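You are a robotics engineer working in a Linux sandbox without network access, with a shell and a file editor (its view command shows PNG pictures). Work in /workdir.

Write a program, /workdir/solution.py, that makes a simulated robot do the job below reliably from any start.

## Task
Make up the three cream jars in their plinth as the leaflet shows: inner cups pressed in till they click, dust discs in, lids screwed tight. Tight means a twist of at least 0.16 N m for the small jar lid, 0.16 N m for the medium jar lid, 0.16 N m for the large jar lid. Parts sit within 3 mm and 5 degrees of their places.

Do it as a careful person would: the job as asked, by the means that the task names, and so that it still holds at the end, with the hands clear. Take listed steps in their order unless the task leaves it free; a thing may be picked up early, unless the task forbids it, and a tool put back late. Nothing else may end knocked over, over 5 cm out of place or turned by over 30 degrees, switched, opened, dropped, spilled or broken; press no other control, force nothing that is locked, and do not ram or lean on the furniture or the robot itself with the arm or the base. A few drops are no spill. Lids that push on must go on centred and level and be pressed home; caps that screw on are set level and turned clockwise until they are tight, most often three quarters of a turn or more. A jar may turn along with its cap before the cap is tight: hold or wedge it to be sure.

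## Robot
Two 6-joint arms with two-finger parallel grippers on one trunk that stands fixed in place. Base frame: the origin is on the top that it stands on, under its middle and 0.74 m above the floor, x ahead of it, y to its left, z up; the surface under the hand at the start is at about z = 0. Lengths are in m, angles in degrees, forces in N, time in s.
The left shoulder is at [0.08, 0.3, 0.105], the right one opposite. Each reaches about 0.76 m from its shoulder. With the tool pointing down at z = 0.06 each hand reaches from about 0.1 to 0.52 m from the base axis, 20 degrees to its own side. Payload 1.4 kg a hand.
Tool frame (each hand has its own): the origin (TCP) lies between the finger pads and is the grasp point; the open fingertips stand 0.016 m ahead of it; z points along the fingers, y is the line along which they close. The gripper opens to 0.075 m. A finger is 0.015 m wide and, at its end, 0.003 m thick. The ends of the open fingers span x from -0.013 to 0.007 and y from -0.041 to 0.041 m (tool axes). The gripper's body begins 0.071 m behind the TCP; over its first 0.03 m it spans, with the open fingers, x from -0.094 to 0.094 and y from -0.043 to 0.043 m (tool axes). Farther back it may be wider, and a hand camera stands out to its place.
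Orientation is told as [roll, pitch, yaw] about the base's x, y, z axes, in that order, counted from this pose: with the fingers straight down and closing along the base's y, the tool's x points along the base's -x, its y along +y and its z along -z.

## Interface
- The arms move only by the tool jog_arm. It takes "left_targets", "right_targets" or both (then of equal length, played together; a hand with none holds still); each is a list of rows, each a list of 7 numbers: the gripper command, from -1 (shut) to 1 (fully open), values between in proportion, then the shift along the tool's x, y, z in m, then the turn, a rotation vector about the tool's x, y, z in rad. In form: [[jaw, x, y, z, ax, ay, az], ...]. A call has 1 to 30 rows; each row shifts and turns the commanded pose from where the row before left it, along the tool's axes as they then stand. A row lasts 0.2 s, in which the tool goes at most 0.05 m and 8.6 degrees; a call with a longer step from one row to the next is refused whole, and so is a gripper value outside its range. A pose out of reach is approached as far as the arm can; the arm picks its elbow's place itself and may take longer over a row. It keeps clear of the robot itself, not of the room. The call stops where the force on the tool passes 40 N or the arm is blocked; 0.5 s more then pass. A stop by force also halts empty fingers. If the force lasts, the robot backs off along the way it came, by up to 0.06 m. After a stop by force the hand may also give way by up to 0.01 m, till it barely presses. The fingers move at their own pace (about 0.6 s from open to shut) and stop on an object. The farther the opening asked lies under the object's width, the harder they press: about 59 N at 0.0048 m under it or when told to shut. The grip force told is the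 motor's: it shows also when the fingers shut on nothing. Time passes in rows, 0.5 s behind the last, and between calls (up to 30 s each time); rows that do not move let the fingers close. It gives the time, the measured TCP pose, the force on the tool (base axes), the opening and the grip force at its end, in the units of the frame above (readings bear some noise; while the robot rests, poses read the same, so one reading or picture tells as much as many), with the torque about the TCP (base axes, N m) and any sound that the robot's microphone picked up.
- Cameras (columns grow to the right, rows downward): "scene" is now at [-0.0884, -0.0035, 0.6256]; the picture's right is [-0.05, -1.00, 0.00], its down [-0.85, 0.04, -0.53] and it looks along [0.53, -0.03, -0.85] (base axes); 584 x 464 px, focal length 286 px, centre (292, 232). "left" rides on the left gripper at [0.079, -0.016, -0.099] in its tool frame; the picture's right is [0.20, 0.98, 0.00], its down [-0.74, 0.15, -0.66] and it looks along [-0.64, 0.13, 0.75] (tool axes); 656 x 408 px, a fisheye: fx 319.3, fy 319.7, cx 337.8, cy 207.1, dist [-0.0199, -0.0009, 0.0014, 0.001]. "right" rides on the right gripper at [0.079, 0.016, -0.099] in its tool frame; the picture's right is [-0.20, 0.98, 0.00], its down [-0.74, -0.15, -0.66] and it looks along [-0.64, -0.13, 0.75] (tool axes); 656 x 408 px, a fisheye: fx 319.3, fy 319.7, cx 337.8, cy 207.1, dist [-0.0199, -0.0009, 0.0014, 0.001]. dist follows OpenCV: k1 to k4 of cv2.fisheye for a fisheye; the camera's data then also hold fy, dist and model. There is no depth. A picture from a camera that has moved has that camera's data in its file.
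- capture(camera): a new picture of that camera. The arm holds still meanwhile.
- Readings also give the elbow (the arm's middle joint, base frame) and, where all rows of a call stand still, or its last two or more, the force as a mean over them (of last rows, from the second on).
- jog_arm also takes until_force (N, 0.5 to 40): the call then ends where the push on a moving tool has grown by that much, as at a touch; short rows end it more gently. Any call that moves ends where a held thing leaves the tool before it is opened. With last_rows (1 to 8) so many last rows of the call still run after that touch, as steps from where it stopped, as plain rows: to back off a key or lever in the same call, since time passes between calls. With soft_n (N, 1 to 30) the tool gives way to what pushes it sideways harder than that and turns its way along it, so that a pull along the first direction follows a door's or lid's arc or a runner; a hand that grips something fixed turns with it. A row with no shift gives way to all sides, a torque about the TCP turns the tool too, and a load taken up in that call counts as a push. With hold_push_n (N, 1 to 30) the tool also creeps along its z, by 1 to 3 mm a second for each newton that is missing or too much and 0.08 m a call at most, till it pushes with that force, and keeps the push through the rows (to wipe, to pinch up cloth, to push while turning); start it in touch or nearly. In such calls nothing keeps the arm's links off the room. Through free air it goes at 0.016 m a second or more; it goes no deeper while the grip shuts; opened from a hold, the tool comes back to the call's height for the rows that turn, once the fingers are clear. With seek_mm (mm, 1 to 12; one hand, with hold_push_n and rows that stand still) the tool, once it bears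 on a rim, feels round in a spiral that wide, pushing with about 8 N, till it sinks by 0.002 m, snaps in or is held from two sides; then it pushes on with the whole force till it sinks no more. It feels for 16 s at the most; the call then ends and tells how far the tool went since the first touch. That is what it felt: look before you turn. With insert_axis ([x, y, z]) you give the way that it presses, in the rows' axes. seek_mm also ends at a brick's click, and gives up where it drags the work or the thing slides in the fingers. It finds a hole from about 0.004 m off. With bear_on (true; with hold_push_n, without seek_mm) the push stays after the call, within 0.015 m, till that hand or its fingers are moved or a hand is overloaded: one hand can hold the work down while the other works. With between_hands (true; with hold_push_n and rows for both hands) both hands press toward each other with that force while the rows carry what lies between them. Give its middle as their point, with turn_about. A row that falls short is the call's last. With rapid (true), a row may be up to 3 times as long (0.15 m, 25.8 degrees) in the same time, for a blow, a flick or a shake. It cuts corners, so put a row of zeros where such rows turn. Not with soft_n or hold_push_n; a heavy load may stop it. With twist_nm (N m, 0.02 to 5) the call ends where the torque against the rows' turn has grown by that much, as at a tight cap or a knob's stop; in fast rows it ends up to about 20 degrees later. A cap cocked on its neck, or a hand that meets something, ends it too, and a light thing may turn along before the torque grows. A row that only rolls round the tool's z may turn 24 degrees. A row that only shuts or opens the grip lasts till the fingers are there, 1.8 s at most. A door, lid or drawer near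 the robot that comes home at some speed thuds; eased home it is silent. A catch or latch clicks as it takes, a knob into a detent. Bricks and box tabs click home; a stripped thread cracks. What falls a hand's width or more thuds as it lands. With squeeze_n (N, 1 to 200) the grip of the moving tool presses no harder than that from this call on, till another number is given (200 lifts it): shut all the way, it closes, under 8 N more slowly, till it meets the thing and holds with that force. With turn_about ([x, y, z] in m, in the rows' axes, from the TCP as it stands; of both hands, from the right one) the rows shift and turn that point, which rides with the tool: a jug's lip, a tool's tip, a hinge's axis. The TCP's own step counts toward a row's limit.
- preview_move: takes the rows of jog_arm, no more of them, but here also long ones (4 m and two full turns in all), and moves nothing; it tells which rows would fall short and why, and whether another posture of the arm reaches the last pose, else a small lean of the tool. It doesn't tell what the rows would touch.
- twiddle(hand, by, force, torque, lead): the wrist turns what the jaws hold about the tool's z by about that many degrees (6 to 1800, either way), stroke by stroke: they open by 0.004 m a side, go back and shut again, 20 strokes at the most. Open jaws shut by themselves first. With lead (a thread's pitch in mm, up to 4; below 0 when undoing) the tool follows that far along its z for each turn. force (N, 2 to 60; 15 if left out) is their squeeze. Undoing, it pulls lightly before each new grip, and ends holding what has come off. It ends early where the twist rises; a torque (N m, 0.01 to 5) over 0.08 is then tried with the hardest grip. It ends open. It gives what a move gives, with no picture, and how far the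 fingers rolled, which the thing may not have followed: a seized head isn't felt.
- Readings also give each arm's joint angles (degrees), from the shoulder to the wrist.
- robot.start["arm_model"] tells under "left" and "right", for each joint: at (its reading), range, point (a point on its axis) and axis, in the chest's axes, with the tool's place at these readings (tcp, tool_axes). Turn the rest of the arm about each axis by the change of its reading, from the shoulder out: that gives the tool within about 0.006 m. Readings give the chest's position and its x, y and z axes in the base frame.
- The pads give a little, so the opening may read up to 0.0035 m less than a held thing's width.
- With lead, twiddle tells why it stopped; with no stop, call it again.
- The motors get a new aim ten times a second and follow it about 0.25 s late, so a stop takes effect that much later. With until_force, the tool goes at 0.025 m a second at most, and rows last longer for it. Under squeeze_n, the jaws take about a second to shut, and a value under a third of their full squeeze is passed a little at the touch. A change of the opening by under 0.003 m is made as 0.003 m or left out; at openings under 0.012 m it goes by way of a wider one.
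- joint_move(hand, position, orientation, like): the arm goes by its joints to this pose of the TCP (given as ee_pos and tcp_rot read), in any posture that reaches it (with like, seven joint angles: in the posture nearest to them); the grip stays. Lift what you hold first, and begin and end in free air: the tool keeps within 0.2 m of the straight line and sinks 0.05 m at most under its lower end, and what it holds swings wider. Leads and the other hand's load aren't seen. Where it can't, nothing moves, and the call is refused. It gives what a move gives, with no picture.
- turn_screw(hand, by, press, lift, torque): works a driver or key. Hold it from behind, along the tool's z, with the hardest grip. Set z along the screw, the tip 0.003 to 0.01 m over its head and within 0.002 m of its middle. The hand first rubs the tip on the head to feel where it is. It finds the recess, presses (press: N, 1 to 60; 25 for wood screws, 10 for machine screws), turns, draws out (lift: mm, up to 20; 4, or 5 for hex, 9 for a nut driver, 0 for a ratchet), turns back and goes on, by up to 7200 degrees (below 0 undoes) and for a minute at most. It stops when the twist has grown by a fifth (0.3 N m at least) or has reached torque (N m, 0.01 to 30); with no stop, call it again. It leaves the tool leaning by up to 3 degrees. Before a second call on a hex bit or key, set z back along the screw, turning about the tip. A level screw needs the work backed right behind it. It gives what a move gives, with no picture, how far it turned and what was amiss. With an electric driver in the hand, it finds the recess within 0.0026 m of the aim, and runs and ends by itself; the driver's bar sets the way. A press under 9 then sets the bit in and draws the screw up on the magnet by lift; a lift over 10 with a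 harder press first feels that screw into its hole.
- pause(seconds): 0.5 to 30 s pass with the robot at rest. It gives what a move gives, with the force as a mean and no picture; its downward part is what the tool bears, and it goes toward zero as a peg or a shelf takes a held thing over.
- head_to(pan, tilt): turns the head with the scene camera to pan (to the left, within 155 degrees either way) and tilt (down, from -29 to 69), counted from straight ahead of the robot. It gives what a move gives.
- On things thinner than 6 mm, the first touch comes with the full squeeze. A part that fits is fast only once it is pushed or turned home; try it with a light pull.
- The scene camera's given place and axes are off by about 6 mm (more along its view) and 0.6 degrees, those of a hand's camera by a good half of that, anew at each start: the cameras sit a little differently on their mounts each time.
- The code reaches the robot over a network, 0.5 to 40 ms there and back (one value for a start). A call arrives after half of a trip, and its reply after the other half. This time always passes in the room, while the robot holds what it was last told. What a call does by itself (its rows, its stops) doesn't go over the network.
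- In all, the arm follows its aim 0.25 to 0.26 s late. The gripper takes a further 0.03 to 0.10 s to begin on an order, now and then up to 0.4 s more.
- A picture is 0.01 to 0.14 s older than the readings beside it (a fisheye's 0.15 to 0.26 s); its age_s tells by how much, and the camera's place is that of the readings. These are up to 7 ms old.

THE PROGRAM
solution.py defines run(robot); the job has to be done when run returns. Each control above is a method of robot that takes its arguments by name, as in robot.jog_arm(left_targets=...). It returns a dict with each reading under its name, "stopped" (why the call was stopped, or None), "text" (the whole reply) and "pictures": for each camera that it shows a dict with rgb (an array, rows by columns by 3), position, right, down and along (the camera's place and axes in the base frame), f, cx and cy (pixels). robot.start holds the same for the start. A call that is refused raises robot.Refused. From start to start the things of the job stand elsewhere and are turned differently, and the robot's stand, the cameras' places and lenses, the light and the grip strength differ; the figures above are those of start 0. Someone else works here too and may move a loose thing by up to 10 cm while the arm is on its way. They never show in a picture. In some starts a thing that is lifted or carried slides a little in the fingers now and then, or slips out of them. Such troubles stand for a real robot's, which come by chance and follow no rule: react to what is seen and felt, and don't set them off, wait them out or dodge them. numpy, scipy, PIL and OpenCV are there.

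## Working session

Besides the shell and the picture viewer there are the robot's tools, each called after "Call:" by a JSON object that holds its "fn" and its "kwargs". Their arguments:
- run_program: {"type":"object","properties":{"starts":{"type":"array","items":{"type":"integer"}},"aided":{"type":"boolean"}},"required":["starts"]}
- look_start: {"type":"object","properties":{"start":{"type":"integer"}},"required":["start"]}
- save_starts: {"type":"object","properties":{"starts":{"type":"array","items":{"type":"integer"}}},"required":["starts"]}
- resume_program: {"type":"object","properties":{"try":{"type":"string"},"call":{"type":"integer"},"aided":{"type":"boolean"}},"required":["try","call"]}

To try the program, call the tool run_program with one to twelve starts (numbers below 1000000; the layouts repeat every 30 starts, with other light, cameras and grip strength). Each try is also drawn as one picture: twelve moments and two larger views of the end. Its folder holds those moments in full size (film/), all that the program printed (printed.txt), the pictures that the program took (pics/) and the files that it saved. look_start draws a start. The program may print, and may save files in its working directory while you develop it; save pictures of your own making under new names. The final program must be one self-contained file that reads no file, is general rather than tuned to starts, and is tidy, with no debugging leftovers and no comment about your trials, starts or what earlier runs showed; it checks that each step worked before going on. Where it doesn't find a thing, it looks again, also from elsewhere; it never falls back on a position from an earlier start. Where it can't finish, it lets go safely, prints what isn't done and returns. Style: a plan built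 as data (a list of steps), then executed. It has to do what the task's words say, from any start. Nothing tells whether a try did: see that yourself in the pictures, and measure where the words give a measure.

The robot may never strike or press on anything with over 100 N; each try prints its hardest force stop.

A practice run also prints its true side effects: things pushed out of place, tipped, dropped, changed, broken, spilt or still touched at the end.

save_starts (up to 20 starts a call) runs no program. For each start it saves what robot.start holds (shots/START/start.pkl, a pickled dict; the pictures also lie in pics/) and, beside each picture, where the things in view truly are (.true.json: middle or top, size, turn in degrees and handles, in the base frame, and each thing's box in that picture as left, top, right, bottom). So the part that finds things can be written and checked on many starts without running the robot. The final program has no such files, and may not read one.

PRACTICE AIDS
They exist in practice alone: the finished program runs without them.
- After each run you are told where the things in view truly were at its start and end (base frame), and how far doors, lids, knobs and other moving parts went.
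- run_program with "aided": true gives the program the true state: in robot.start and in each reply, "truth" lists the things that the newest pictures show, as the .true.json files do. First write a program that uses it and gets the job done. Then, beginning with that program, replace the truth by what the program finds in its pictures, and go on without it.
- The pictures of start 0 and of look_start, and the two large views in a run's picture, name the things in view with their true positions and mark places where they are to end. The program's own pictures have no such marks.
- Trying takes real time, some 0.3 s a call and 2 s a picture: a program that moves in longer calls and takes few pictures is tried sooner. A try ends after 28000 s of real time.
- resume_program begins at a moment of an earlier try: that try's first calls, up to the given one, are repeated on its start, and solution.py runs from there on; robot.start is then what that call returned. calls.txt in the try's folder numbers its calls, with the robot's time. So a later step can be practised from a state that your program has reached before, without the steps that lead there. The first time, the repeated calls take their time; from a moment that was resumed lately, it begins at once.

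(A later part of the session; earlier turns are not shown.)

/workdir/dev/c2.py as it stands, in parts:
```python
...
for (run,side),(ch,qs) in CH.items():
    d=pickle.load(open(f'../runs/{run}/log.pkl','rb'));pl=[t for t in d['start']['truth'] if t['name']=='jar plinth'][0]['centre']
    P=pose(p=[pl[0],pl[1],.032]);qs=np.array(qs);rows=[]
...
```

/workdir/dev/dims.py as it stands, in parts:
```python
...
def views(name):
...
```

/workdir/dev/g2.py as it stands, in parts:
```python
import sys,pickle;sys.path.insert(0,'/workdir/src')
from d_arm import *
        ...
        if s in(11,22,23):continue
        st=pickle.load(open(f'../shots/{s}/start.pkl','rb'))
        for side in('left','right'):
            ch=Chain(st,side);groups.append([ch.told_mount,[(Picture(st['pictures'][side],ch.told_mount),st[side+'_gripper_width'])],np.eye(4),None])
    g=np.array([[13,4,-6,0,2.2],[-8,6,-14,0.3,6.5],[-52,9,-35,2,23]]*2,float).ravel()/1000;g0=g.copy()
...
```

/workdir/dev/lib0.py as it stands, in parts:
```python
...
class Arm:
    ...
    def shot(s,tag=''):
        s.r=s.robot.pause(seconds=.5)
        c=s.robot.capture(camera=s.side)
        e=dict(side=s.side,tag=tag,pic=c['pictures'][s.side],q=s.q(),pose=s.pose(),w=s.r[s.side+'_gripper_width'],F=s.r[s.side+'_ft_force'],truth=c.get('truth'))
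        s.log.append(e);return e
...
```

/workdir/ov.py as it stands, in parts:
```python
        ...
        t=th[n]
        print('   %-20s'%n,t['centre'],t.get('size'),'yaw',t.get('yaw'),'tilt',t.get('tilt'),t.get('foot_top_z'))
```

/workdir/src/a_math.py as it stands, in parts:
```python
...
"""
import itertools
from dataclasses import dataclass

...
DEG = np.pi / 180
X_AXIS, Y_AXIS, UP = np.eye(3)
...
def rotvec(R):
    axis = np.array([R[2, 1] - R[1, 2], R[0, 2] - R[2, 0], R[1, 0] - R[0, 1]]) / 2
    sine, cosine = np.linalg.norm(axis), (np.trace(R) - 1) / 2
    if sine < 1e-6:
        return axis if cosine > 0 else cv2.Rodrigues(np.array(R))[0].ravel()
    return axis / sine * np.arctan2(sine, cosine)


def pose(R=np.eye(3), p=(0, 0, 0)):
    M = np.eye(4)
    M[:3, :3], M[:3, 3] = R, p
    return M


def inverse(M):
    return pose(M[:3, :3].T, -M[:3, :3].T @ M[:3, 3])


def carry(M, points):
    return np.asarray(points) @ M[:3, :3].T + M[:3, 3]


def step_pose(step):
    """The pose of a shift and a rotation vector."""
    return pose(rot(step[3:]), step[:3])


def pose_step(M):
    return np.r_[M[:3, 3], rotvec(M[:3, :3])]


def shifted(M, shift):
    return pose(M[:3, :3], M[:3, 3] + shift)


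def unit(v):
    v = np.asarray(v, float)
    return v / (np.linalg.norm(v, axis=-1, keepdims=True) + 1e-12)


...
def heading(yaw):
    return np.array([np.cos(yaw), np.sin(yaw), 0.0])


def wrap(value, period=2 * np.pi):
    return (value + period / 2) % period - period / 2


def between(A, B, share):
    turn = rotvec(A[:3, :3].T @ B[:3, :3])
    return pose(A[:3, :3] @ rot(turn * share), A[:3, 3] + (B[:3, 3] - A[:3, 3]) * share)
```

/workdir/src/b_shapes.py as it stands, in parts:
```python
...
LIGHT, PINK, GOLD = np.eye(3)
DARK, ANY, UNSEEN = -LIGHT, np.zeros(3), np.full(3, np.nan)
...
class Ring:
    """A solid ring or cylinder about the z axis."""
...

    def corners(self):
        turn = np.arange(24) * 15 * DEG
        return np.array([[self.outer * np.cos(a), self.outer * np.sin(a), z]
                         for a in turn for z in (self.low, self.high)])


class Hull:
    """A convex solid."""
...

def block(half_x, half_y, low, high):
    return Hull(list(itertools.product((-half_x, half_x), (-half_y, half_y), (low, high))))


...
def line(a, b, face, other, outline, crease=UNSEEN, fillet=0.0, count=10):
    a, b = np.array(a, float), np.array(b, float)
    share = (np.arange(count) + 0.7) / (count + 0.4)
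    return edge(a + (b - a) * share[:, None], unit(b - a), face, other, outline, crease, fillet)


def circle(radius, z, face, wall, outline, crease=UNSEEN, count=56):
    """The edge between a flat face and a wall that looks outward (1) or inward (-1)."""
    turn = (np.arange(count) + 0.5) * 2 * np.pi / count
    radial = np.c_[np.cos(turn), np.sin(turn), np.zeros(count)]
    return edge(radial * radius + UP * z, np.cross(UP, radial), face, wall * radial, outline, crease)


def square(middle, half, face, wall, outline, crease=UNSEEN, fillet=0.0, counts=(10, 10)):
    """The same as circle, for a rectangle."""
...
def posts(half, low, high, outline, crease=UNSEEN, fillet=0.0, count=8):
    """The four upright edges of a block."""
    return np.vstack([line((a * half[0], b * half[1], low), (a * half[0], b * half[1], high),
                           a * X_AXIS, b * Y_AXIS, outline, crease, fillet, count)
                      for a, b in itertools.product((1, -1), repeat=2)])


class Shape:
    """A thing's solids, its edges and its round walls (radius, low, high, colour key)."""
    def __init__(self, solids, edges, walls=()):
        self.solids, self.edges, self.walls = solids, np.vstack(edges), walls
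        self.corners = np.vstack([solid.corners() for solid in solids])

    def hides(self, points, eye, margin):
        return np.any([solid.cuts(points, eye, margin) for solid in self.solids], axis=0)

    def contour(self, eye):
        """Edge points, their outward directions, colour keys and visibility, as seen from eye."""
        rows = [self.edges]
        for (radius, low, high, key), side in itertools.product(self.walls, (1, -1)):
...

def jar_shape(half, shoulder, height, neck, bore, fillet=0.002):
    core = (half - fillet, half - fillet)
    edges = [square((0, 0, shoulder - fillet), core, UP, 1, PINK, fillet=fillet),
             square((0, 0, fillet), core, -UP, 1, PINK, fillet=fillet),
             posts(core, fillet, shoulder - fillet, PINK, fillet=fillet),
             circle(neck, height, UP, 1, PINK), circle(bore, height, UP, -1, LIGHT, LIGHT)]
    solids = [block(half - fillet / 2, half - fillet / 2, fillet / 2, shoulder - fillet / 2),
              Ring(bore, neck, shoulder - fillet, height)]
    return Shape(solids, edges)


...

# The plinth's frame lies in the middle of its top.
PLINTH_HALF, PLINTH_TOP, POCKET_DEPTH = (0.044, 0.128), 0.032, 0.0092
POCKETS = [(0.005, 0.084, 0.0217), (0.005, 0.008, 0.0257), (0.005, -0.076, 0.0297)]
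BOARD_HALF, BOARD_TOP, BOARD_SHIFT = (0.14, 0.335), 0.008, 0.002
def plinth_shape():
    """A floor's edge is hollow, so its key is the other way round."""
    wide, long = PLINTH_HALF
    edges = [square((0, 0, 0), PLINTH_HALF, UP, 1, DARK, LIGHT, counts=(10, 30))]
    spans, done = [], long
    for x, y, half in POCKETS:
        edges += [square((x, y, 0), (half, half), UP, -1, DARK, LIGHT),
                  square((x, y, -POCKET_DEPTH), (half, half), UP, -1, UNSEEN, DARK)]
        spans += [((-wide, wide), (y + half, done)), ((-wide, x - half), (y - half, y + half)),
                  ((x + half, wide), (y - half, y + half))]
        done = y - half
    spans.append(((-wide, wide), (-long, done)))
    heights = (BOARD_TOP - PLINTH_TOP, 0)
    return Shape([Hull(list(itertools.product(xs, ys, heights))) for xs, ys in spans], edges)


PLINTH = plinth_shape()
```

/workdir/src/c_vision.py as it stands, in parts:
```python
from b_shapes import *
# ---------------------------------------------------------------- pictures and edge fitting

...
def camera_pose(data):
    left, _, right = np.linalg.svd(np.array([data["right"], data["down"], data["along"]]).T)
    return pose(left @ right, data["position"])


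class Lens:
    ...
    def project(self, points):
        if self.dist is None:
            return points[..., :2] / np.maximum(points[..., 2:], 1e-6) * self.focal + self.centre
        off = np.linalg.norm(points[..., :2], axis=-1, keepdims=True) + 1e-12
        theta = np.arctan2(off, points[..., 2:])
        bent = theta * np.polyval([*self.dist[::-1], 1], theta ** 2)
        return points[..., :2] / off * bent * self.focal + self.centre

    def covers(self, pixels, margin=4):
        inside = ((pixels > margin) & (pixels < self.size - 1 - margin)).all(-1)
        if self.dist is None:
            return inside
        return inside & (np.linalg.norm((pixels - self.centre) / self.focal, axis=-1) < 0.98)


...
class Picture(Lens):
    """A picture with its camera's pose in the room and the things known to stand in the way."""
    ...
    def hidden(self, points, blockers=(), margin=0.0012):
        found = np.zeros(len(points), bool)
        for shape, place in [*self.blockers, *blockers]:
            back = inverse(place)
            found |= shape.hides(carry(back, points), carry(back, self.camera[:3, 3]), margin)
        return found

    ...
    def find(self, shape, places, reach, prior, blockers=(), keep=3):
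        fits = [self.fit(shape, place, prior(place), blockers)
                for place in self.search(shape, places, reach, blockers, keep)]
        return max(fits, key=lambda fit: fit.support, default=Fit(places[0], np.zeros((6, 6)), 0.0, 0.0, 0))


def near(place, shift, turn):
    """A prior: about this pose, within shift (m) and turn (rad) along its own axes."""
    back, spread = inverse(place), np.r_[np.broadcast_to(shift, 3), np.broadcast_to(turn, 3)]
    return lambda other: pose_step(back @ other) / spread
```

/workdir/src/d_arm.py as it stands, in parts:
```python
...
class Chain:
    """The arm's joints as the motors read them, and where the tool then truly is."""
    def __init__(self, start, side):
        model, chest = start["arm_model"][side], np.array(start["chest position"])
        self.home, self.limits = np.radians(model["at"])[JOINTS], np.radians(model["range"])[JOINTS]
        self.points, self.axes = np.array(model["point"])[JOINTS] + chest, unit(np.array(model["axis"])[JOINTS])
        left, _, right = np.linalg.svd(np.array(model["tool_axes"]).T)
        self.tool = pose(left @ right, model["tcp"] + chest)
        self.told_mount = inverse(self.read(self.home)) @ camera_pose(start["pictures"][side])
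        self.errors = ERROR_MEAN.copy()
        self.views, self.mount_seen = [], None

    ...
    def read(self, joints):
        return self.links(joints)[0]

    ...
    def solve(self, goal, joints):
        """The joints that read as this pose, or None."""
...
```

```bash
cd /workdir; python - <<'E'
import re
s=open('src/b_shapes.py').read()
# containment tests
s=s.replace('''    def corners(self):
        turn = np.arange(24) * 15 * DEG
''','''    def gap(self, points):
        """About how far each point lies outside the solid."""
        radius, z = np.hypot(points[:, 0], points[:, 1]), points[:, 2]
        return np.max([radius - self.outer, z - self.high, self.low - z], axis=0)

    def corners(self):
        turn = np.arange(24) * 15 * DEG
''')
s=s.replace('''    def corners(self):
        return self.vertices
''','''    def gap(self, points):
        return (points @ self.planes[:, :3].T + self.planes[:, 3]).max(1)

    def corners(self):
        return self.vertices
''')
s=s.replace('''def block(half_x, half_y, low, high):
    return Hull(list(itertools.product((-half_x, half_x), (-half_y, half_y), (low, high))))
''','''def box(xs, ys, zs):
    return Hull(list(itertools.product(xs, ys, zs)))


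def block(half_x, half_y, low, high):
    return box((-half_x, half_x), (-half_y, half_y), (low, high))
''')
s=s.replace("Hull(list(itertools.product(xs, ys, heights)))","box(xs, ys, heights)")
s=s.replace('''        self.corners = np.vstack([solid.corners() for solid in solids])

''','''        self.corners = np.vstack([solid.corners() for solid in solids])
        self.middle = (self.corners.min(0) + self.corners.max(0)) / 2
        self.extent = np.linalg.norm(self.corners - self.middle, axis=1).max()

    def gap(self, points):
        return np.min([solid.gap(points) for solid in self.solids], axis=0)

''')
a=s.index('def jar_shape');b=s.index("# The plinth's frame")
s=s[:a]+'''def jar_shape(half, height):
    shoulder, neck, bore, fillet = height - 0.0088, half - 0.0037, half - 0.007, 0.0015
    core = (half - fillet, half - fillet)
    edges = [square((0, 0, shoulder - fillet), core, UP, 1, PINK, fillet=fillet),
             square((0, 0, fillet), core, -UP, 1, PINK, fillet=fillet),
             posts(core, fillet, shoulder - fillet, PINK, fillet=fillet),
             circle(neck, height, UP, 1, PINK), circle(bore, height, UP, -1, LIGHT, LIGHT)]
    solids = [block(half - fillet / 2, half - fillet / 2, fillet / 2, shoulder - fillet / 2),
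              Ring(bore, neck, shoulder - fillet, height)]
    return Shape(solids, edges)


def cup_shape(half, height):
    flange, body, bore, lip, foot = half - 0.0046, half - 0.0071, half - 0.009, 0.0015, 0.002
    edges = [circle(flange, height, UP, 1, ANY, ANY), circle(bore, height, UP, -1, LIGHT, LIGHT),
             circle(body, foot, -UP, 1, ANY, ANY)]
    solids = [Ring(bore, body, foot, height - lip), Ring(bore, flange, height - lip, height),
              Ring(0, bore, 0, foot)]
    return Shape(solids, edges, [(body, foot, height - lip, ANY)])


def disc_shape(half, height):
    radius, plug, deck, plate, tab = half - 0.005, half - 0.0105, 0.0077, 0.0015, (0.00855, 0.00125)
    edges = [circle(radius, deck, UP, 1, LIGHT, LIGHT, count=72),
             square((0, 0, height), tab, UP, 1, ANY, ANY, counts=(8, 1)),
             square((0, 0, deck), tab, -UP, 1, ANY, counts=(8, 1)),
             posts(tab, deck, height, ANY, count=3)]
    solids = [Ring(0, plug, 0, deck - plate), Ring(0, radius, deck - plate, deck), block(*tab, deck, height)]
    return Shape(solids, edges)


def lid_shape(half, height):
    bore = half - 0.002
    edges = [circle(half, height - 0.0003, UP, 1, GOLD, ANY), circle(half, 0, -UP, 1, GOLD),
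             circle(bore, 0, -UP, -1, ANY, ANY)]
    solids = [Ring(bore, half, 0, height), Ring(0, half, height - 0.002, height)]
    return Shape(solids, edges, [(half, 0, height, GOLD)])


# A finger's sections from its tip back: z, near x, far x, inner and outer y beyond the half opening.
FINGER = np.array([[15.5, 6.8, -5.0, 0.15, 2.75], [-11.3, 6.8, -28.2, 0.9, 7.5], [-44, 7, -58, 3.1, 21.1]]) / 1000
TIP = FINGER[0, 0]


@functools.cache
def hand_shape(opening):
    solids, edges = [box((-0.09, 0.012), (-0.06, 0.06), (-0.1, -0.066))], []
    for side in (1, -1):
        rings = np.array([[(x, side * (opening / 2 + y), z)
                           for x, y in ((close, inner), (close, outer), (far, outer), (far, inner))]
                          for z, close, far, inner, outer in FINGER])
        solids.append(Hull(np.vstack([rings[2], rings[2] + (0, side * 0.003, -0.025)])))
        for level, (end, root) in enumerate(zip(rings, rings[1:])):
            across, along = end + root - np.roll(end + root, 1, 0), end - root + np.roll(end - root, 1, 0)
            faces = side * unit(np.cross(across, along))
            solids.append(Hull(np.vstack([end, root])))
            edges += [line(end[k], root[k], faces[k], faces[(k + 1) % 4], DARK, count=12) for k in (0, 1, 3)]
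            if level == 0:
                edges += [line(end[k - 1], end[k], UP, faces[k], DARK, count=3) for k in (0, 1)]
    return Shape(solids, edges)


'''+s[b:]
open('src/b_shapes.py','w').write(s)
s=open('src/a_math.py').read()
s=s.replace("import itertools\n","import functools\nimport itertools\n")
open('src/a_math.py','w').write(s)
s=open('src/c_vision.py').read()
s=s.replace('''        for shape, place in [*self.blockers, *blockers]:
            back = inverse(place)
            found |= shape.hides(carry(back, points), carry(back, self.camera[:3, 3]), margin)
''','''        rays = unit(points - self.camera[:3, 3])
        for shape, place in [*self.blockers, *blockers]:
            toward = carry(place, shape.middle) - self.camera[:3, 3]
            close = toward @ toward - (rays @ toward) ** 2 < (shape.extent + margin) ** 2
            if close.any():
                back = inverse(place)
                found[close] |= shape.hides(carry(back, points[close]), carry(back, self.camera[:3, 3]), margin)
''')
open('src/c_vision.py','w').write(s)
E
cat > dev/t1.py <<'E'
import sys,pickle,time;sys.path.insert(0,'/workdir/src')
from d_arm import *
np.set_printoptions(precision=2,suppress=True,linewidth=200)
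E=[];t=time.time()
for s in range(30):
    st=pickle.load(open(f'../shots/{s}/start.pkl','rb'))
    for side in('left','right'):
        ch=Chain(st,side);pic=Picture(st['pictures'][side],ch.told_mount)
        f=pic.find(hand_shape(round(st[side+'_gripper_width'],4)),[step_pose([0,0,z,0,0,0]) for z in(-.006,-.003,0,.003,.006)],.01,lambda M:near(np.eye(4),.004,.25*DEG))
        E.append(np.r_[pose_step(inverse(f.pose))*np.r_[[1e3]*3,[57.3]*3],f.support,f.count])
E=np.array(E);print(E.mean(0),E.std(0),np.sort(E[:,6])[:8],time.time()-t)
print(np.sqrt(np.diag(np.linalg.inv(f.info+np.diag(np.r_[[.004]*3,[.25*DEG]*3]**-2))))*1e3)
print(st['arm_model']['left'])
E
cd dev; python t1.py
```

```text
[ 0.25  0.96  0.24 -0.06 -0.05 -0.04  0.9  91.42] [3.44 2.17 3.09 0.18 0.13 0.13 0.08 8.88] [0.48 0.66 0.7  0.74 0.78 0.79 0.8  0.81] 3.3535993099212646
[0.11 0.09 0.22 2.16 2.51 2.92]
{'at': [0.47, 25.23, 0.0, 77.33, 78.32, 89.67, 0.5], 'range': [[-148.0, 173.0], [-88.0, 118.0], [0.0, 0.0], [2.0, 175.0], [-88.0, 88.0], [2.0, 178.0], [-118.0, 118.0]], 'point': [[0.06, 0.3, -0.0409], [0.08, 0.2998, 0.0], [0.08, 0.2998, 0.0], [0.1925, 0.2989, 0.2389], [0.4447, 0.2968, 0.2442], [0.4831, 0.2966, 0.1696], [0.443, 0.2967, 0.1349]], 'axis': [[0.0, 0.0, -1.0], [0.0081, 1.0, 0.0], [0.0, 0.0, 0.0], [0.0081, 1.0, 0.0], [0.0081, 1.0, 0.0], [0.9999, -0.0081, -0.0153], [0.0153, 0.0056, 0.9999]], 'slides': [False, False, False, False, False, False, False], 'tcp': [0.397, 0.2959, 0.0046], 'tool_axes': [[-0.9999, -0.0006, 0.0153], [-0.0007, 1.0, -0.0056], [-0.0153, -0.0056, -0.9999]]}
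```

```bash
cd /workdir/dev; cat > t2.py <<'E'
import sys,pickle,time;sys.path.insert(0,'/workdir/src')
from d_arm import *
np.set_printoptions(precision=3,suppress=True,linewidth=200)
st=pickle.load(open('../shots/0/start.pkl','rb'));ch=Chain(st,'left')
def ok(G,roll):
    q=ch.home.copy();q[5]=roll;q[0]=0
    q=ch.solve(G,q)
    return q is not None and (q>ch.limits[:,0]+1*DEG).all() and (q<ch.limits[:,1]-1*DEG).all() and q[2]>10*DEG
for z in (.02,.04,.06,.08,.1,.12,.14,.16):
    out=[]
    for roll in (0,30,60,90,105):
        rs=[r for r in np.arange(.0,.62,.005) if ok(pose(rot([0,0,roll*DEG])@TOOL_DOWN,[.06+r,.3,z]),roll*DEG)]
        out.append('%.3f-%.3f'%(min(rs),max(rs)) if rs else '-')
    print(z,out)
E
python t2.py; ls -la ../src
```

```text
0.02 ['0.000-0.460', '0.000-0.470', '0.000-0.485', '0.000-0.505', '0.000-0.515']
0.04 ['0.000-0.450', '0.000-0.460', '0.000-0.475', '0.000-0.495', '0.000-0.505']
0.06 ['0.010-0.440', '0.010-0.445', '0.010-0.460', '0.025-0.480', '0.040-0.495']
0.08 ['0.025-0.425', '0.025-0.430', '0.035-0.445', '0.050-0.465', '0.060-0.480']
0.1 ['0.040-0.405', '0.045-0.410', '0.055-0.425', '0.075-0.450', '0.085-0.460']
0.12 ['0.065-0.385', '0.070-0.390', '0.080-0.405', '0.100-0.425', '0.110-0.435']
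0.14 ['0.095-0.355', '0.100-0.360', '0.110-0.375', '0.130-0.395', '0.140-0.405']
0.16 ['0.135-0.310', '0.140-0.315', '0.155-0.330', '0.175-0.350', '0.185-0.365']
total 44
drwxr-xr-x 3 agent agent  4096 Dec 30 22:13 .
drwxr-xr-x 8 agent agent  4096 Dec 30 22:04 ..
drwxr-xr-x 2 agent agent  4096 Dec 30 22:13 __pycache__
-rw-r--r-- 1 agent agent  2213 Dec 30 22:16 a_math.py
-rw-r--r-- 1 agent agent 11041 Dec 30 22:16 b_shapes.py
-rw-r--r-- 1 agent agent  9492 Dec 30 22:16 c_vision.py
-rw-r--r-- 1 agent agent  3511 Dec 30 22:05 d_arm.py
```

```bash
cd /workdir; cat > src/d_arm.py <<'E'
from c_vision import *
# ---------------------------------------------------------------- the arm's chain and its errors

JOINTS = [0, 1, 3, 4, 5, 6]
# Errors of an arm: its base (shift, turn), its joints' zeros, its camera's mount (shift, turn).
ERROR_MEAN = np.r_[0.003, 0, -0.003, 0, -0.9 * DEG, 0, np.zeros(12)]
ERROR_SPREAD = np.r_[0.012, 0.01, 0.005, np.array([0.5, 0.5, 1, 0.7, 0.7, 0.7, 2.5, 2, 2.5]) * DEG,
                     [0.004] * 3, [0.25 * DEG] * 3]
VIEW_SPREAD = np.r_[[0.0005] * 3, [0.13 * DEG] * 3]
MOST_VIEWS = 24


class Chain:
    """The arm's joints as the motors read them, and where the tool then truly is."""

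    def __init__(self, start, side):
        model, chest = start["arm_model"][side], np.array(start["chest position"])
        self.home, self.limits = np.radians(model["at"])[JOINTS], np.radians(model["range"])[JOINTS]
        self.limits[2, 0] = 20 * DEG
        self.points, self.axes = np.array(model["point"])[JOINTS] + chest, unit(np.array(model["axis"])[JOINTS])
        left, _, right = np.linalg.svd(np.array(model["tool_axes"]).T)
        self.tool = pose(left @ right, model["tcp"] + chest)
        self.told_mount = inverse(self.read(self.home)) @ camera_pose(start["pictures"][side])
        self.errors = ERROR_MEAN.copy()
        self.views, self.finger_views = [], []

    def links(self, joints):
        M, points, axes = np.eye(4), [], []
        for point, axis, turn in zip(self.points, self.axes, joints - self.home):
            points.append(carry(M, point))
            axes.append(M[:3, :3] @ axis)
            R = rot(axis * turn)
            M = M @ pose(R, point - R @ point)
        return M @ self.tool, np.array(points), np.array(axes)

    def read(self, joints):
        return self.links(joints)[0]

    def true(self, joints, errors=None):
        errors = self.errors if errors is None else errors
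        return step_pose(errors[:6]) @ self.read(joints + errors[6:12])

    def mount(self, errors=None):
        return step_pose((self.errors if errors is None else errors)[12:]) @ self.told_mount

    def solve(self, goal, joints):
        """The joints that read as this pose, or None."""
        for _ in range(14):
            M, points, axes = self.links(joints)
            miss = np.r_[goal[:3, 3] - M[:3, 3], 0.2 * rotvec(goal[:3, :3] @ M[:3, :3].T)]
            if np.linalg.norm(miss) < 2e-5:
                return joints
            slope = np.vstack([np.cross(axes, M[:3, 3] - points).T, 0.2 * axes.T])
            step = np.linalg.solve(slope.T @ slope + 1e-6 * np.eye(6), slope.T @ miss)
            joints = joints + step * min(1, 0.5 / np.abs(step).max())
        return None

    def reach(self, goal):
        """The joints that truly bring the tool to this pose, whatever their limits, or None."""
        out = goal[:3, 3] - self.points[0]
        azimuth = np.arctan2(out[1], out[0])
        yaw = np.arctan2(-goal[0, 1], goal[1, 1])
        guess = np.array([-azimuth, 25 * DEG, 77 * DEG, 78 * DEG, 90 * DEG, wrap(yaw - azimuth)])
        if abs(guess[5]) > 150 * DEG:
            return None
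        joints = self.solve(inverse(step_pose(self.errors[:6])) @ goal, guess)
        return None if joints is None else joints - self.errors[6:12]

    def room(self, joints):
        """How far the joints are from their limits."""
        return -np.inf if joints is None else np.minimum(joints - self.limits[:, 0], self.limits[:, 1] - joints).min()

    def learn_fingers(self, seen, info):
        """Takes in a view of the fingers: the tool's pose as seen from the camera."""
        spread = np.linalg.inv(info + np.eye(6)) + np.diag(VIEW_SPREAD ** 2) / 4
        self.finger_views.append((inverse(seen), np.linalg.cholesky(np.linalg.inv(spread)).T))
        self.adjust()

    def learn_plinth(self, joints, seen, info, plinth):
        """Takes in a view of the plinth: its pose as seen from the camera at these joints."""
        spread = np.linalg.inv(info + np.eye(6)) + np.diag(VIEW_SPREAD ** 2)
        self.views.append((joints, inverse(seen), np.linalg.cholesky(np.linalg.inv(spread)).T, plinth))
        if len(self.views) > MOST_VIEWS:
            apart = [min(np.linalg.norm(a[0] - b[0]) for b in self.views if b is not a) for a in self.views]
            self.views.pop(int(np.argmin(apart)))
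        self.adjust()

    def adjust(self):
        def misfit(errors):
            mount = self.mount(errors)
            rows = [weight @ pose_step(back @ inverse(self.true(joints, errors) @ mount) @ plinth)
                    for joints, back, weight, plinth in self.views]
            rows += [weight @ pose_step(back @ inverse(mount)) for back, weight in self.finger_views]
            return np.concatenate(rows + [(errors - ERROR_MEAN) / ERROR_SPREAD])

        self.errors = least_squares(misfit, self.errors, x_scale=ERROR_SPREAD, loss="soft_l1", f_scale=2,
                                    max_nfev=6 if len(self.views) < 10 else 3).x


# ---------------------------------------------------------------- moving an arm

OPEN = 0.075
PLAY = 0.13 * DEG           # backlash of the first joint, to either side
ROW_SHIFT, ROW_TURN = 0.035, 8 * DEG
JOINT_MARGIN = 1.5 * DEG


class Trouble(Exception):
    """A step did not go as it should."""


class Arm:
    """One arm. Its poses are the tool's true ones, in the room."""

    def __init__(self, robot, side):
        self.robot, self.side, self.sign = robot, side, 1 if side == "left" else -1
        self.chain = Chain(robot.start, side)
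        self.base = self.chain.points[0] * (1, 1, 0)
        self.trim = np.eye(4)        # what the last look found amiss with the calibration here
        self.jaw, self.play, self.joints = OPEN, np.zeros(6), self.chain.home
        self.held, self.grip = None, None
        self.take(robot.start)

    def take(self, reply):
        roll, pitch, yaw = np.radians(reply[f"{self.side}_tcp_rot"])
        self.read = pose(rot(UP * yaw) @ rot(Y_AXIS * pitch) @ rot(X_AXIS * roll) @ TOOL_DOWN,
                         reply[f"{self.side}_ee_pos"])
        told = np.radians(reply[f"{self.side}_joint angles"])[JOINTS]
        joints = self.chain.solve(self.read, told)
        joints = told if joints is None else joints
        self.play[0] = np.clip(self.play[0] - (joints[0] - self.joints[0]), -PLAY, PLAY)
        self.joints, self.reply = joints, reply
        self.opening = reply[f"{self.side}_gripper_width"]
        return reply

    @property
    def tool(self):
        return self.trim @ self.chain.true(self.joints + self.play)

    def joints_for(self, goal):
        return self.chain.reach(inverse(self.trim) @ goal)

    def reaches(self, goal, margin=JOINT_MARGIN):
        return self.chain.room(self.joints_for(goal)) > margin

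    def leaned(self, goal):
        """The pose, leaning outward about the TCP as far as the arm needs to reach it, or None."""
        across = unit(np.cross(goal[:3, 3] - self.base, UP))
        for lean in np.arange(0, 40, 2) * DEG:
            other = pose(rot(across * lean) @ goal[:3, :3], goal[:3, 3])
            if self.reaches(other):
                return other
        return None

    def jog(self, steps, **options):
        """Plays steps of the tool in its own axes, and gives the last reply."""
        rows = [[2 * self.jaw / OPEN - 1, *map(float, step)] for step in steps]
        for first in range(0, len(rows), 30):
            reply = self.take(self.robot.jog_arm(**{f"{self.side}_targets": rows[first:first + 30]}, **options))
            if reply["stopped"]:
                break
        return reply

    def follow(self, reads, pace=1.0, **options):
        """Goes through poses as the motors read them."""
        steps = []
        for A, B in zip([self.read, *reads], reads):
            step = pose_step(inverse(A) @ B)
            count = int(max(np.linalg.norm(step[:3]) / ROW_SHIFT, np.linalg.norm(step[3:]) / ROW_TURN) / pace) + 1
            marks = [between(A, B, k / count) for k in range(count + 1)]
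            steps += [pose_step(inverse(a) @ b) for a, b in zip(marks, marks[1:])]
        return self.jog(steps, **options)

    def glide(self, goal, pace=1.0, **options):
        """Goes straight to a pose near by."""
        joints = self.joints_for(goal)
        if joints is None:
            return self.follow([self.read @ inverse(self.tool) @ goal], pace, **options)
        return self.follow([self.chain.read(joints - self.play)], pace, **options)

    def miss(self, goal, point=(0, 0, 0)):
        """By how much a point of the tool, and the tool's bearing, fall short of a goal."""
        tool = self.tool
        return carry(goal, point) - carry(tool, point), np.linalg.norm(rotvec(goal[:3, :3] @ tool[:3, :3].T))

    def settle(self, goal, within, point=(0, 0, 0), height=0.0015, tries=8):
        """Creeps up on a pose against the joints' friction; tells whether it got there."""
        for attempt in range(tries + 1):
            shift, turn = self.miss(goal, point)
            if np.hypot(*shift[:2]) < within and abs(shift[2]) < height and turn < 0.9 * DEG:
                return True
            if attempt == tries or self.glide(goal)["stopped"]:
                return False

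    def still(self, rows, **options):
        return self.jog(np.zeros((rows, 6)), **options)

    def spread(self, opening):
        self.jaw = float(np.clip(opening, 0, OPEN))
        self.still(2)

    def shut(self, squeeze):
        self.jaw = 0.0
        self.still(6, squeeze_n=squeeze)
E
cat > src/e_bench.py <<'E'
from d_arm import *
# ---------------------------------------------------------------- the parts and the bench

SIZES = {"small": 0.021, "medium": 0.025, "large": 0.029}      # half the width of a jar
HEIGHTS = {"jar": (0.038, 0.043, 0.046), "cup": (0.0345, 0.0395, 0.0425), "disc": (0.016,) * 3, "lid": (0.025,) * 3}
SHAPES = {"jar": jar_shape, "cup": cup_shape, "disc": disc_shape, "lid": lid_shape}
NAMES = {"jar": "outer jar", "cup": "inner cup", "disc": "dust disc", "lid": "jar lid"}


class Part:
    """A part's frame lies in the middle of its bottom."""

    def __init__(self, kind, size):
        self.kind, self.size, self.name = kind, size, f"{list(SIZES)[size]} {NAMES[kind]}"
        self.half, self.height = list(SIZES.values())[size], HEIGHTS[kind][size]
        self.shape = SHAPES[kind](self.half, self.height)
        self.period = {"jar": 90 * DEG, "disc": 180 * DEG}.get(kind)
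        self.width = {"jar": 2 * self.half, "cup": 2 * self.half - 0.01, "disc": 0.0025, "lid": 2 * self.half}[kind]
        self.tips = self.height - {"jar": 0.024, "cup": 0.008, "disc": 0.0068, "lid": 0.016}[kind]
        self.pose, self.home = None, False

    @property
    def middle(self):
        return carry(self.pose, self.shape.middle)


def solid(*solids):
    return Shape(list(solids), [np.zeros((0, 19))])


MAST = solid(Ring(0, 0.055, 0, 0.03), Ring(0, 0.035, 0, 0.6))
# The leaflet stands behind the board, and other people's things may lie beyond its far corners.
SURROUNDS = solid(Hull([(x, y, z) for x, z in ((0.16, -0.03), (0.27, 0.24), (0.4, 0.24), (0.4, -0.03))
                        for y in (-0.33, 0.33)]),
                  box((-0.03, 0.3), (0.375, 0.7), (-0.03, 0.06)), box((0.02, 0.3), (0.43, 0.7), (-0.03, 0.115)))


@functools.cache
def hand_points(opening):
    """Points on the outside of the hand."""
    levels = np.r_[TIP:-0.015:-0.005, -0.02:-0.07:-0.008]
    sections = np.array([np.interp(-levels, -FINGER[:, 0], column) for column in FINGER.T]).T
    fingers = [(x, side * (opening / 2 + y), z) for z, (_, close, far, inner, outer) in zip(levels, sections)
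               for x in np.linspace(close, far, 4) for y in (inner, outer) for side in (1, -1)]
    body = itertools.product(np.linspace(-0.094, 0.098, 9), np.linspace(-0.045, 0.045, 5), (-0.071, -0.12))
    wrist = [(-0.044 + 0.055 * np.cos(a), 0.055 * np.sin(a), z) for a in np.arange(8) * 45 * DEG for z in (-0.17, -0.22)]
    return np.array([*fingers, *body, *wrist])


class Bench:
    """What is known of where things are."""

    def __init__(self):
        self.plinth = self.board = None
        self.parts = {(kind, size): Part(kind, size) for kind in SHAPES for size in range(3)}

    def things(self, but=()):
        placed = [(part.shape, part.pose) for part in self.parts.values() if part.pose is not None and part not in but]
        return placed + [(PLINTH, self.plinth)]

    def off_board(self, points):
        """How far points lie outside the board's edge, along each of its axes."""
        return np.abs(carry(inverse(self.board), points)[..., :2]) - BOARD_HALF

    def ground(self, points, margin=0.0):
        return np.where(self.off_board(points).max(-1) < margin, BOARD_TOP, 0.0)

    def clearance(self, points, but=()):
        """The least gap between these points and anything but the ground."""
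        gaps = [0.05]
        for shape, place in [*self.things(but), (SURROUNDS, self.board @ pose(p=UP * PLINTH_TOP)), (MAST, np.eye(4))]:
            close = np.linalg.norm(points - carry(place, shape.middle), axis=1) < shape.extent + 0.03
            if close.any():
                gaps.append(shape.gap(carry(inverse(place), points[close])).min())
        return min(gaps)

    def headroom(self, points):
        return (points[:, 2] - self.ground(points, 0.002)).min()

    def seat(self, part):
        """Where a part is to end."""
        jar = self.parts["jar", part.size]
        if part is jar:
            return self.plinth @ pose(p=(*POCKETS[part.size][:2], -POCKET_DEPTH))
        rise = {"cup": 0.0015 - part.height, "disc": 0.0015 - 0.0062, "lid": -0.0085}[part.kind]
        return jar.pose @ pose(p=UP * (jar.height + rise))
E
cat > src/f_eyes.py <<'E'
from e_bench import *
# ---------------------------------------------------------------- looking with a hand camera

TRAVEL_HEIGHT = 0.13


def snap(arm, bench):
    """Takes a picture with the hand camera, placed by the plinth where that is in view."""
    arm.take(arm.robot.pause(seconds=0.5))
    data = arm.robot.capture(camera=arm.side)["pictures"][arm.side]
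    chain, joints, hand = arm.chain, arm.joints + arm.play, hand_shape(round(arm.opening, 3))

    def view():
        tool = arm.tool
        blockers = [(hand, tool)] + ([(arm.held.shape, tool @ arm.grip)] if arm.held else [])
        return tool @ chain.mount(), blockers

    picture = Picture(data, *view())
    others = bench.things(but=[arm.held])[:-1]
    if len(picture.edges(PLINTH, bench.plinth, others)[0]) > 60:
        rough = len(chain.views) < 3
        guesses = [bench.plinth @ pose(rot(UP * turn * DEG)) for turn in ((-7, -3.5, 0, 3.5, 7) if rough else (0,))]
        fit = picture.find(PLINTH, guesses, 0.04 if rough else 0.012, lambda guess: near(guess, 0.02, 0.1), others)
        if fit.support > 0.45 and fit.count > 45:
            fit = picture.fit(PLINTH, fit.pose, near(fit.pose, 0.02, 0.1), others, (2, 1.5))
            seen = inverse(picture.camera) @ fit.pose
            if all(np.linalg.norm(joints - old[0]) > 12 * DEG for old in chain.views):
                chain.learn_plinth(joints, seen, fit.info, bench.plinth)
            camera = chain.true(joints) @ chain.mount()
            amiss = pose_step(inverse(bench.plinth) @ camera @ seen)
            amiss = np.linalg.solve(fit.info + np.diag((2 * VIEW_SPREAD) ** -2), fit.info @ amiss)
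            arm.trim = bench.plinth @ inverse(step_pose(amiss)) @ inverse(bench.plinth)
            picture.camera, picture.blockers = view()
        picture.plinth = fit
    return picture


def study_fingers(arm, data):
    """Finds where the camera sits on the hand from its picture of the empty fingers."""
    picture = Picture(data, arm.chain.told_mount)
    guesses = [pose(p=UP * z) for z in (-0.006, -0.003, 0, 0.003, 0.006)]
    fit = picture.find(hand_shape(round(arm.opening, 4)), guesses, 0.01, lambda _: near(np.eye(4), 0.004, 0.25 * DEG))
    if fit.support > 0.6:
        arm.chain.learn_fingers(inverse(picture.camera) @ fit.pose, fit.info)
    return fit.support > 0.6


def resting(bench, part, guess, shift=0.01, turn=12 * DEG):
    """A prior: about this pose, with the part's lowest point on the ground."""
    about = near(guess, shift, turn)

    def prior(place):
        corners = carry(place, part.shape.corners)
        return np.r_[about(place), (corners[:, 2] - bench.ground(corners, -0.003)).min() / 0.0015]
    return prior


# ---------------------------------------------------------------- getting about


def aloft(arm, goal):
    """The pose at travelling height over a goal."""
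    return arm.leaned(shifted(goal, UP * max(0.0, TRAVEL_HEIGHT - goal[2, 3])))


def outline(arm, opening=None):
    """Points on the hand and on what it holds, in the tool's frame."""
    points = hand_points(round(arm.opening if opening is None else opening, 3))
    return points if arm.held is None else np.vstack([points, carry(arm.grip, arm.held.shape.corners)])


def travel(arm, bench, goal):
    """Rises, swings over everything and comes down on a pose."""
    here, points = arm.tool, outline(arm)
    ends = [aloft(arm, place) for place in (here, goal)]
    if ends[1] is None:
        raise Trouble("a place is out of reach")
    first, last = (arm.joints if end is None else arm.joints_for(end) for end in ends)
    tucked = [np.r_[end[0], 0, 100 * DEG, 70 * DEG, 90 * DEG, end[5]] for end in (first, last)]
    routes = []
    for marks in ([first, last], [first, tucked[0], last], [first, tucked[1], last], [first, *tucked, last]):
        route = [a + (b - a) * share for a, b in zip(marks, marks[1:])
                 for share in np.linspace(0, 1, 2 + int(np.abs(b - a).max() / (7 * DEG)))[1:]]
        gap = min((bench.clearance(carry(arm.chain.true(joints), points), [arm.held]) for joints in route[:-1]), default=1)
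        routes.append((-min(gap, 0.012), len(marks), route))
        if gap > 0.012:
            break
    route = [first, *min(routes, key=lambda entry: entry[:2])[2]]
    if ends[0] is not None and here[2, 3] < TRAVEL_HEIGHT - 0.03:
        arm.glide(ends[0])
    arm.trim = np.eye(4)
    if arm.follow([arm.chain.read(joints) for joints in route])["stopped"]:
        raise Trouble("the arm met something on its way")
    if np.abs(arm.joints - last).max() > 2 * DEG:
        arm.glide(ends[1])
    if goal[2, 3] < TRAVEL_HEIGHT - 0.002:
        arm.glide(goal)


def over(point, yaw, height):
    return pose(rot(UP * yaw) @ TOOL_DOWN, (point[0], point[1], height))


def park(arm, bench):
    out = arm.sign * 62 * DEG
    goal = arm.leaned(over(arm.base + 0.19 * heading(out), out, 0.15))
    if np.linalg.norm(arm.tool[:3, 3] - goal[:3, 3]) > 0.02:
        travel(arm, bench, goal)


def calibrate(arm, bench, count=8):
    """Looks at the plinth from poses that differ as much as they can."""
    lens, choices = Lens(arm.robot.start["pictures"][arm.side]), []
    pockets = carry(bench.plinth, [(x, y, 0) for x, y, _ in POCKETS])
    toward = np.arctan2(*(pockets[1] - arm.base)[1::-1])
    for turn, radius, roll, lean in itertools.product((-25, 0, 25), (0.2, 0.28, 0.36, 0.43), range(-100, 101, 25), (0, 15)):
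        azimuth = toward + turn * DEG
        goal = over(arm.base + radius * heading(azimuth), azimuth + roll * DEG, TRAVEL_HEIGHT + 0.005)
        goal = pose(rot(np.cross(heading(azimuth), UP) * lean * DEG) @ goal[:3, :3], goal[:3, 3])
        pixels = lens.project(carry(inverse(goal @ arm.chain.mount()), pockets))
        if lens.covers(pixels, 35).all() and pixels[:, 1].mean() < 170 and arm.reaches(goal, 4 * DEG):
            if bench.clearance(carry(goal, outline(arm))) > 0.03:
                choices.append((arm.joints_for(goal), goal))
    chosen = [min(choices, key=lambda choice: np.linalg.norm(choice[0] - arm.chain.home))]
    weights = np.array([2, 2, 2, 2, 2, 0.7])
    while len(chosen) < count:
        chosen.append(max(choices, key=lambda c: min(np.linalg.norm(weights * (c[0] - old[0])) for old in chosen)))
    for _, goal in chosen[:1] + sorted(chosen[1:], key=lambda choice: choice[0][5]):
        if arm.leaned(goal) is not None:
            travel(arm, bench, goal)
            picture = snap(arm, bench)
            print('cal', arm.side, len(choices), getattr(picture, 'plinth', None) and round(picture.plinth.support, 2), (pose_step(inverse(bench.plinth) @ arm.trim @ bench.plinth) * 1000).round(1))
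E
cat > dev/x.py <<'E'
"experiment helpers"
import sys; sys.path.insert(0,'/workdir/src')
from f_eyes import *
np.set_printoptions(precision=1,suppress=True,linewidth=200)
S=np.r_[[1e3]*3,[1/DEG]*3]
def truth_bench(robot,truth=None):
    b=Bench();th={t['name']:t for t in truth or robot.start['truth']};c=th['jar plinth']['centre']
    b.plinth=pose(p=[c[0],c[1],PLINTH_TOP]);b.board=pose(p=[c[0]+BOARD_SHIFT,c[1],0])
    for p in b.parts.values():
        if p.name in th:
            t=th[p.name];p.pose=pose(rot(UP*t['yaw']*DEG),t['centre'])@pose(p=-UP*p.height/2);p.tilt=t['tilt']
    return b
def T(robot,*names):
    th={t['name']:t for t in robot.capture(camera='scene')['truth']}
    print('  truth',[(n,th[n]['centre'],th[n]['yaw'],th[n]['tilt'],th[n]['foot_top_z']) for n in names if n in th])
def brief(arm,tag=''):
    r=arm.reply;s=arm.side
    extra=[l for l in r['text'].split('\n') if not l.startswith(('time','left_','right_','chest','head','left joints','right joints'))]
    print(tag,'t%.1f'%r['time'],'p',arm.tool[:3,3]*1e3,'F',r.get(s+'_mean force') or r[s+'_ft_force'],'M',r[s+'_moment'],'w',r[s+'_gripper_width'],r[s+'_finger_force'],r['stopped'] or '',extra or '')
N=[0]
def show(pic,items,name,k=2):
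    im=cv2.resize(np.uint8(pic.rgb),None,fx=k,fy=k,interpolation=cv2.INTER_CUBIC)
    for shape,place in items:
        for p in pic.edges(shape,place,[i for i in items if i[0] is not shape])[1]: cv2.circle(im,tuple(np.int32(((p+.5)*k-.5)*8)),6,(0,255,255),-1,cv2.LINE_AA,3)
    N[0]+=1;cv2.imwrite(f'v{N[0]:02d}_{name}.png',im[...,::-1])
def see(arm,b,part,first=False):
    pic=snap(arm,b);gs=[part.pose]
    if first and part.kind=='disc': gs+=[part.pose@pose(rot(UP*90*DEG))]
    if first and part.tilt>2:
        gs=[pose(rot(heading(a*DEG)*part.tilt*DEG)@g[:3,:3],part.middle)@pose(p=-part.shape.middle) for a in range(0,360,45) for g in gs]
    f=pic.find(part.shape,gs,.012,lambda g:resting(b,part,g),b.things([part]))
    print('see',part.name,'%.2f'%f.support,pose_step(inverse(part.pose)@f.pose)*S);part.pose=f.pose
    return pic
def grasp_at(part,yaw,pitch=0):
    return part.pose@pose(rot(UP*yaw),UP*part.tips)@pose(TOOL_DOWN@rot(Y_AXIS*pitch))@pose(p=-UP*TIP)
def yaws(part): return np.arange(0,2*np.pi-.01,part.period or 15*DEG)
def pick(arm,b,part,squeeze):
    wide=min(OPEN,part.width+.018)
    def best():
        c=[(y,p) for y in yaws(part) for p in (0,)]
        def cost(c):
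            G=grasp_at(part,*c);q=arm.joints_for(G)
            if arm.chain.room(q)<3*DEG: return 1e9
            return -min(.01,b.clearance(carry(G,hand_points(round(wide,3))),[part]))*300+abs(q[5])
        return min(c,key=cost)
    arm.spread(OPEN);c=best();travel(arm,b,aloft(arm,grasp_at(part,*c)));see(arm,b,part,True)
    c=best();G=grasp_at(part,*c);travel(arm,b,arm.leaned(G@pose(p=-UP*(part.height-part.tips+.02))));see(arm,b,part)
    arm.spread(wide);G=grasp_at(part,*c);H=G@pose(p=-UP*(part.height-part.tips+.005));arm.glide(H);print('hover',arm.settle(H,.001),arm.miss(H)[0]*1e3)
    arm.glide(G,.3,until_force=10);brief(arm,'down');print('at',arm.settle(G,.0012,height=.0008),arm.miss(G)[0]*1e3)
    arm.shut(squeeze);brief(arm,'shut');arm.held,arm.grip=part,inverse(arm.tool)@part.pose;part.pose=None
    arm.glide(arm.leaned(shifted(arm.tool,UP*.04)),.5);brief(arm,'lift')
    inhand(arm,b)
def inhand(arm,b,pic=None,tag='hand'):
    pic=pic or snap(arm,b);part=arm.held;pic.blockers=pic.blockers[:1];P=arm.tool@arm.grip
    f=pic.find(part.shape,[P],.004,lambda g:near(P,.002,4*DEG));g=inverse(arm.tool)@f.pose
    print('inhand %.2f %d'%(f.support,f.count),'chg',pose_step(inverse(arm.grip)@g)*S,'org',g[:3,3]*1e3,'axis',g[:3,2]/DEG,'sd',np.sqrt(np.diag(np.linalg.inv(f.info+np.eye(6))))*S);arm.grip=g
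    show(pic,[(part.shape,f.pose)],tag+'_'+part.kind);return pic
def goal_for(arm,b,seat,yaw=None):
    part=arm.held
    def G(y): return seat@pose(rot(UP*y))@inverse(arm.grip)
    if yaw is None:
        def cost(y):
            q=arm.joints_for(shifted(G(y),UP*.03))
            return 1e9 if arm.chain.room(q)<2*DEG else abs(q[5])-300*min(.008,b.clearance(carry(G(y),hand_points(round(part.width+.01,3))),[b.parts[k,part.size] for k in SHAPES]))
        yaw=min(np.arange(0,6.28,90*DEG if part.kind=='jar' else 15*DEG),key=cost)
    return G(yaw),yaw
def setup(robot,b,sides):
    arms={s:Arm(robot,s) for s in('left','right')}
    for a in arms.values(): print('fingers',study_fingers(a,robot.start['pictures'][a.side]));park(a,b)
    for s in sides:
        a=arms[s];calibrate(a,b);E=a.chain.errors;print(E[:6]*S,E[6:12]/DEG,E[12:]*S)
        if len(sides)>1: park(a,b)
    return arms
def bring(arm,b,depth,above=.02):
    part=arm.held;jar=b.parts['jar',part.size]
    G,yaw=goal_for(arm,b,b.seat(part));travel(arm,b,arm.leaned(shifted(G,UP*(depth+above))))
    pic=snap(arm,b);print('plinth',pic.plinth.support,pic.plinth.count,pose_step(inverse(b.plinth)@arm.trim@b.plinth)*S)
    if part is not jar:
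        f=pic.find(jar.shape,[jar.pose],.003,lambda g:near(jar.pose,(.001,.001,.0003),(.3*DEG,.3*DEG,2*DEG)),b.things([jar]))
        print('jar %.2f %d'%(f.support,f.count),pose_step(inverse(jar.pose)@f.pose)*S);jar.pose=f.pose
    inhand(arm,b,pic,'hover')
    G,_=goal_for(arm,b,b.seat(part),yaw);H=shifted(G,UP*(depth+.003));arm.glide(H,.3)
    for i in range(8):
        print('   miss',arm.miss(H,arm.grip[:3,3])[0]*1e3,arm.miss(H)[1]/DEG)
        if arm.settle(H,.0005,arm.grip[:3,3],tries=0): break
        arm.glide(H)
    return G
def drop(arm,b,by=.008):
    part=arm.held;part.pose=arm.tool@arm.grip;arm.held=None;arm.spread(part.width+by);arm.still(3);brief(arm,'open')
def rise(arm,h=.04):
    G=arm.leaned(shifted(arm.tool,UP*h));arm.glide(G,.5);arm.settle(G,.003,height=.003)
E
python - <<'E'
import json
for s in range(30):
    th={t['name']:t for t in json.load(open(f'/workdir/shots/{s}/pics/000_scene.true.json'))['things']}
    print(s,th['jar plinth']['centre'][:2],' '.join('%s%s(%.2f,%.2f%s)'%(n[0],n.split()[1][0],*th[n]['centre'][:2],',t%d'%th[n]['tilt'] if th[n]['tilt']>2 else '') for n in sorted(th) if n.split()[0] in('medium',)))
E
```

```text
0 [0.343, -0.005] md(0.46,0.05) mi(0.17,-0.06) mj(0.34,-0.28) mo(0.44,0.18)
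1 [0.343, 0.045] md(0.33,-0.14) mi(0.09,-0.02) mj(0.34,-0.26) mo(0.45,0.06)
2 [0.343, -0.005] md(0.45,-0.11) mi(0.25,-0.07) mj(0.52,-0.37) mo(0.45,0.14)
3 [0.343, -0.105] md(0.46,-0.23) mi(0.23,-0.17) mj(0.51,-0.40,t10) mo(0.44,0.10)
4 [0.343, -0.055] md(0.44,-0.15) mi(0.19,-0.01,t20) mj(0.35,-0.40,t16) mo(0.46,0.14)
5 [0.343, 0.045] md(0.34,-0.16) mi(0.18,-0.13,t16) mj(0.46,-0.32) mo(0.44,-0.02)
6 [0.343, -0.055] md(0.44,-0.06) mi(0.12,-0.04) mj(0.32,-0.41,t10) mo(0.46,0.05)
7 [0.343, 0.045] md(0.33,-0.14) mi(0.24,0.01) mj(0.44,-0.25) mo(0.43,0.18)
8 [0.293, -0.005] md(0.28,-0.19) mi(0.16,-0.01) mj(0.39,-0.24) mo(0.31,0.19)
9 [0.343, -0.055] md(0.43,-0.16) mi(0.07,-0.15) mj(0.32,-0.31) mo(0.44,-0.03)
10 [0.293, -0.005] md(0.28,-0.22) mi(0.18,0.02) mj(0.28,-0.33) mo(0.37,0.21)
11 [0.343, 0.045] md(0.47,-0.12) mi(0.24,0.08) mj(0.43,-0.36) mo(0.45,0.26)
12 [0.343, 0.045] md(0.43,-0.04) mi(0.18,-0.05) mj(0.52,-0.28) mo(0.43,0.07)
13 [0.293, -0.005] md(0.39,-0.21) mi(0.06,-0.12) mj(0.28,-0.28) mo(0.31,0.20)
14 [0.343, 0.145] md(0.45,0.14) mi(0.14,0.07) mj(0.32,-0.12) mo(0.44,0.36)
15 [0.343, 0.045] md(0.35,-0.16) mi(0.18,0.03,t12) mj(0.53,-0.26) mo(0.46,0.17)
16 [0.343, -0.055] md(0.45,-0.17) mi(0.19,-0.12,t16) mj(0.36,-0.46) mo(0.44,-0.03)
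17 [0.343, 0.045] md(0.33,-0.17) mi(0.16,0.03) mj(0.33,-0.34) mo(0.44,0.23)
18 [0.343, -0.055] md(0.45,-0.24) mi(0.14,-0.06) mj(0.34,-0.44) mo(0.40,0.13)
19 [0.343, 0.145] md(0.44,0.05) mi(0.25,0.15) mj(0.35,-0.20,t14) mo(0.44,0.34)
20 [0.343, 0.045] md(0.45,0.12) mi(0.11,0.07) mj(0.52,-0.31) mo(0.46,-0.03)
21 [0.343, -0.055] md(0.43,-0.18) mi(0.15,-0.01) mj(0.33,-0.37) mo(0.44,0.15)
22 [0.343, -0.055] md(0.39,-0.23) mi(0.16,-0.03,t86) mj(0.50,-0.34,t13) mo(0.45,0.15)
23 [0.343, -0.055] md(0.43,-0.08) mi(0.12,-0.08) mj(0.33,-0.29) mo(0.41,0.13)
24 [0.293, -0.055] md(0.28,-0.24) mi(0.09,-0.01) mj(0.36,-0.35) mo(0.31,0.14)
25 [0.343, -0.055] md(0.33,-0.24) mi(0.24,-0.20) mj(0.52,-0.37) mo(0.44,0.09)
26 [0.343, 0.045] md(0.46,-0.17) mi(0.21,0.06) mj(0.35,-0.24) mo(0.45,0.25)
27 [0.343, 0.045] md(0.45,-0.14) mi(0.14,0.05) mj(0.45,-0.35) mo(0.46,0.26)
28 [0.343, 0.045] md(0.47,-0.10) mi(0.15,-0.10) mj(0.53,-0.23) mo(0.41,0.25)
29 [0.343, -0.055] md(0.44,-0.27) mi(0.12,-0.03) mj(0.34,-0.29) mo(0.44,0.14)
```

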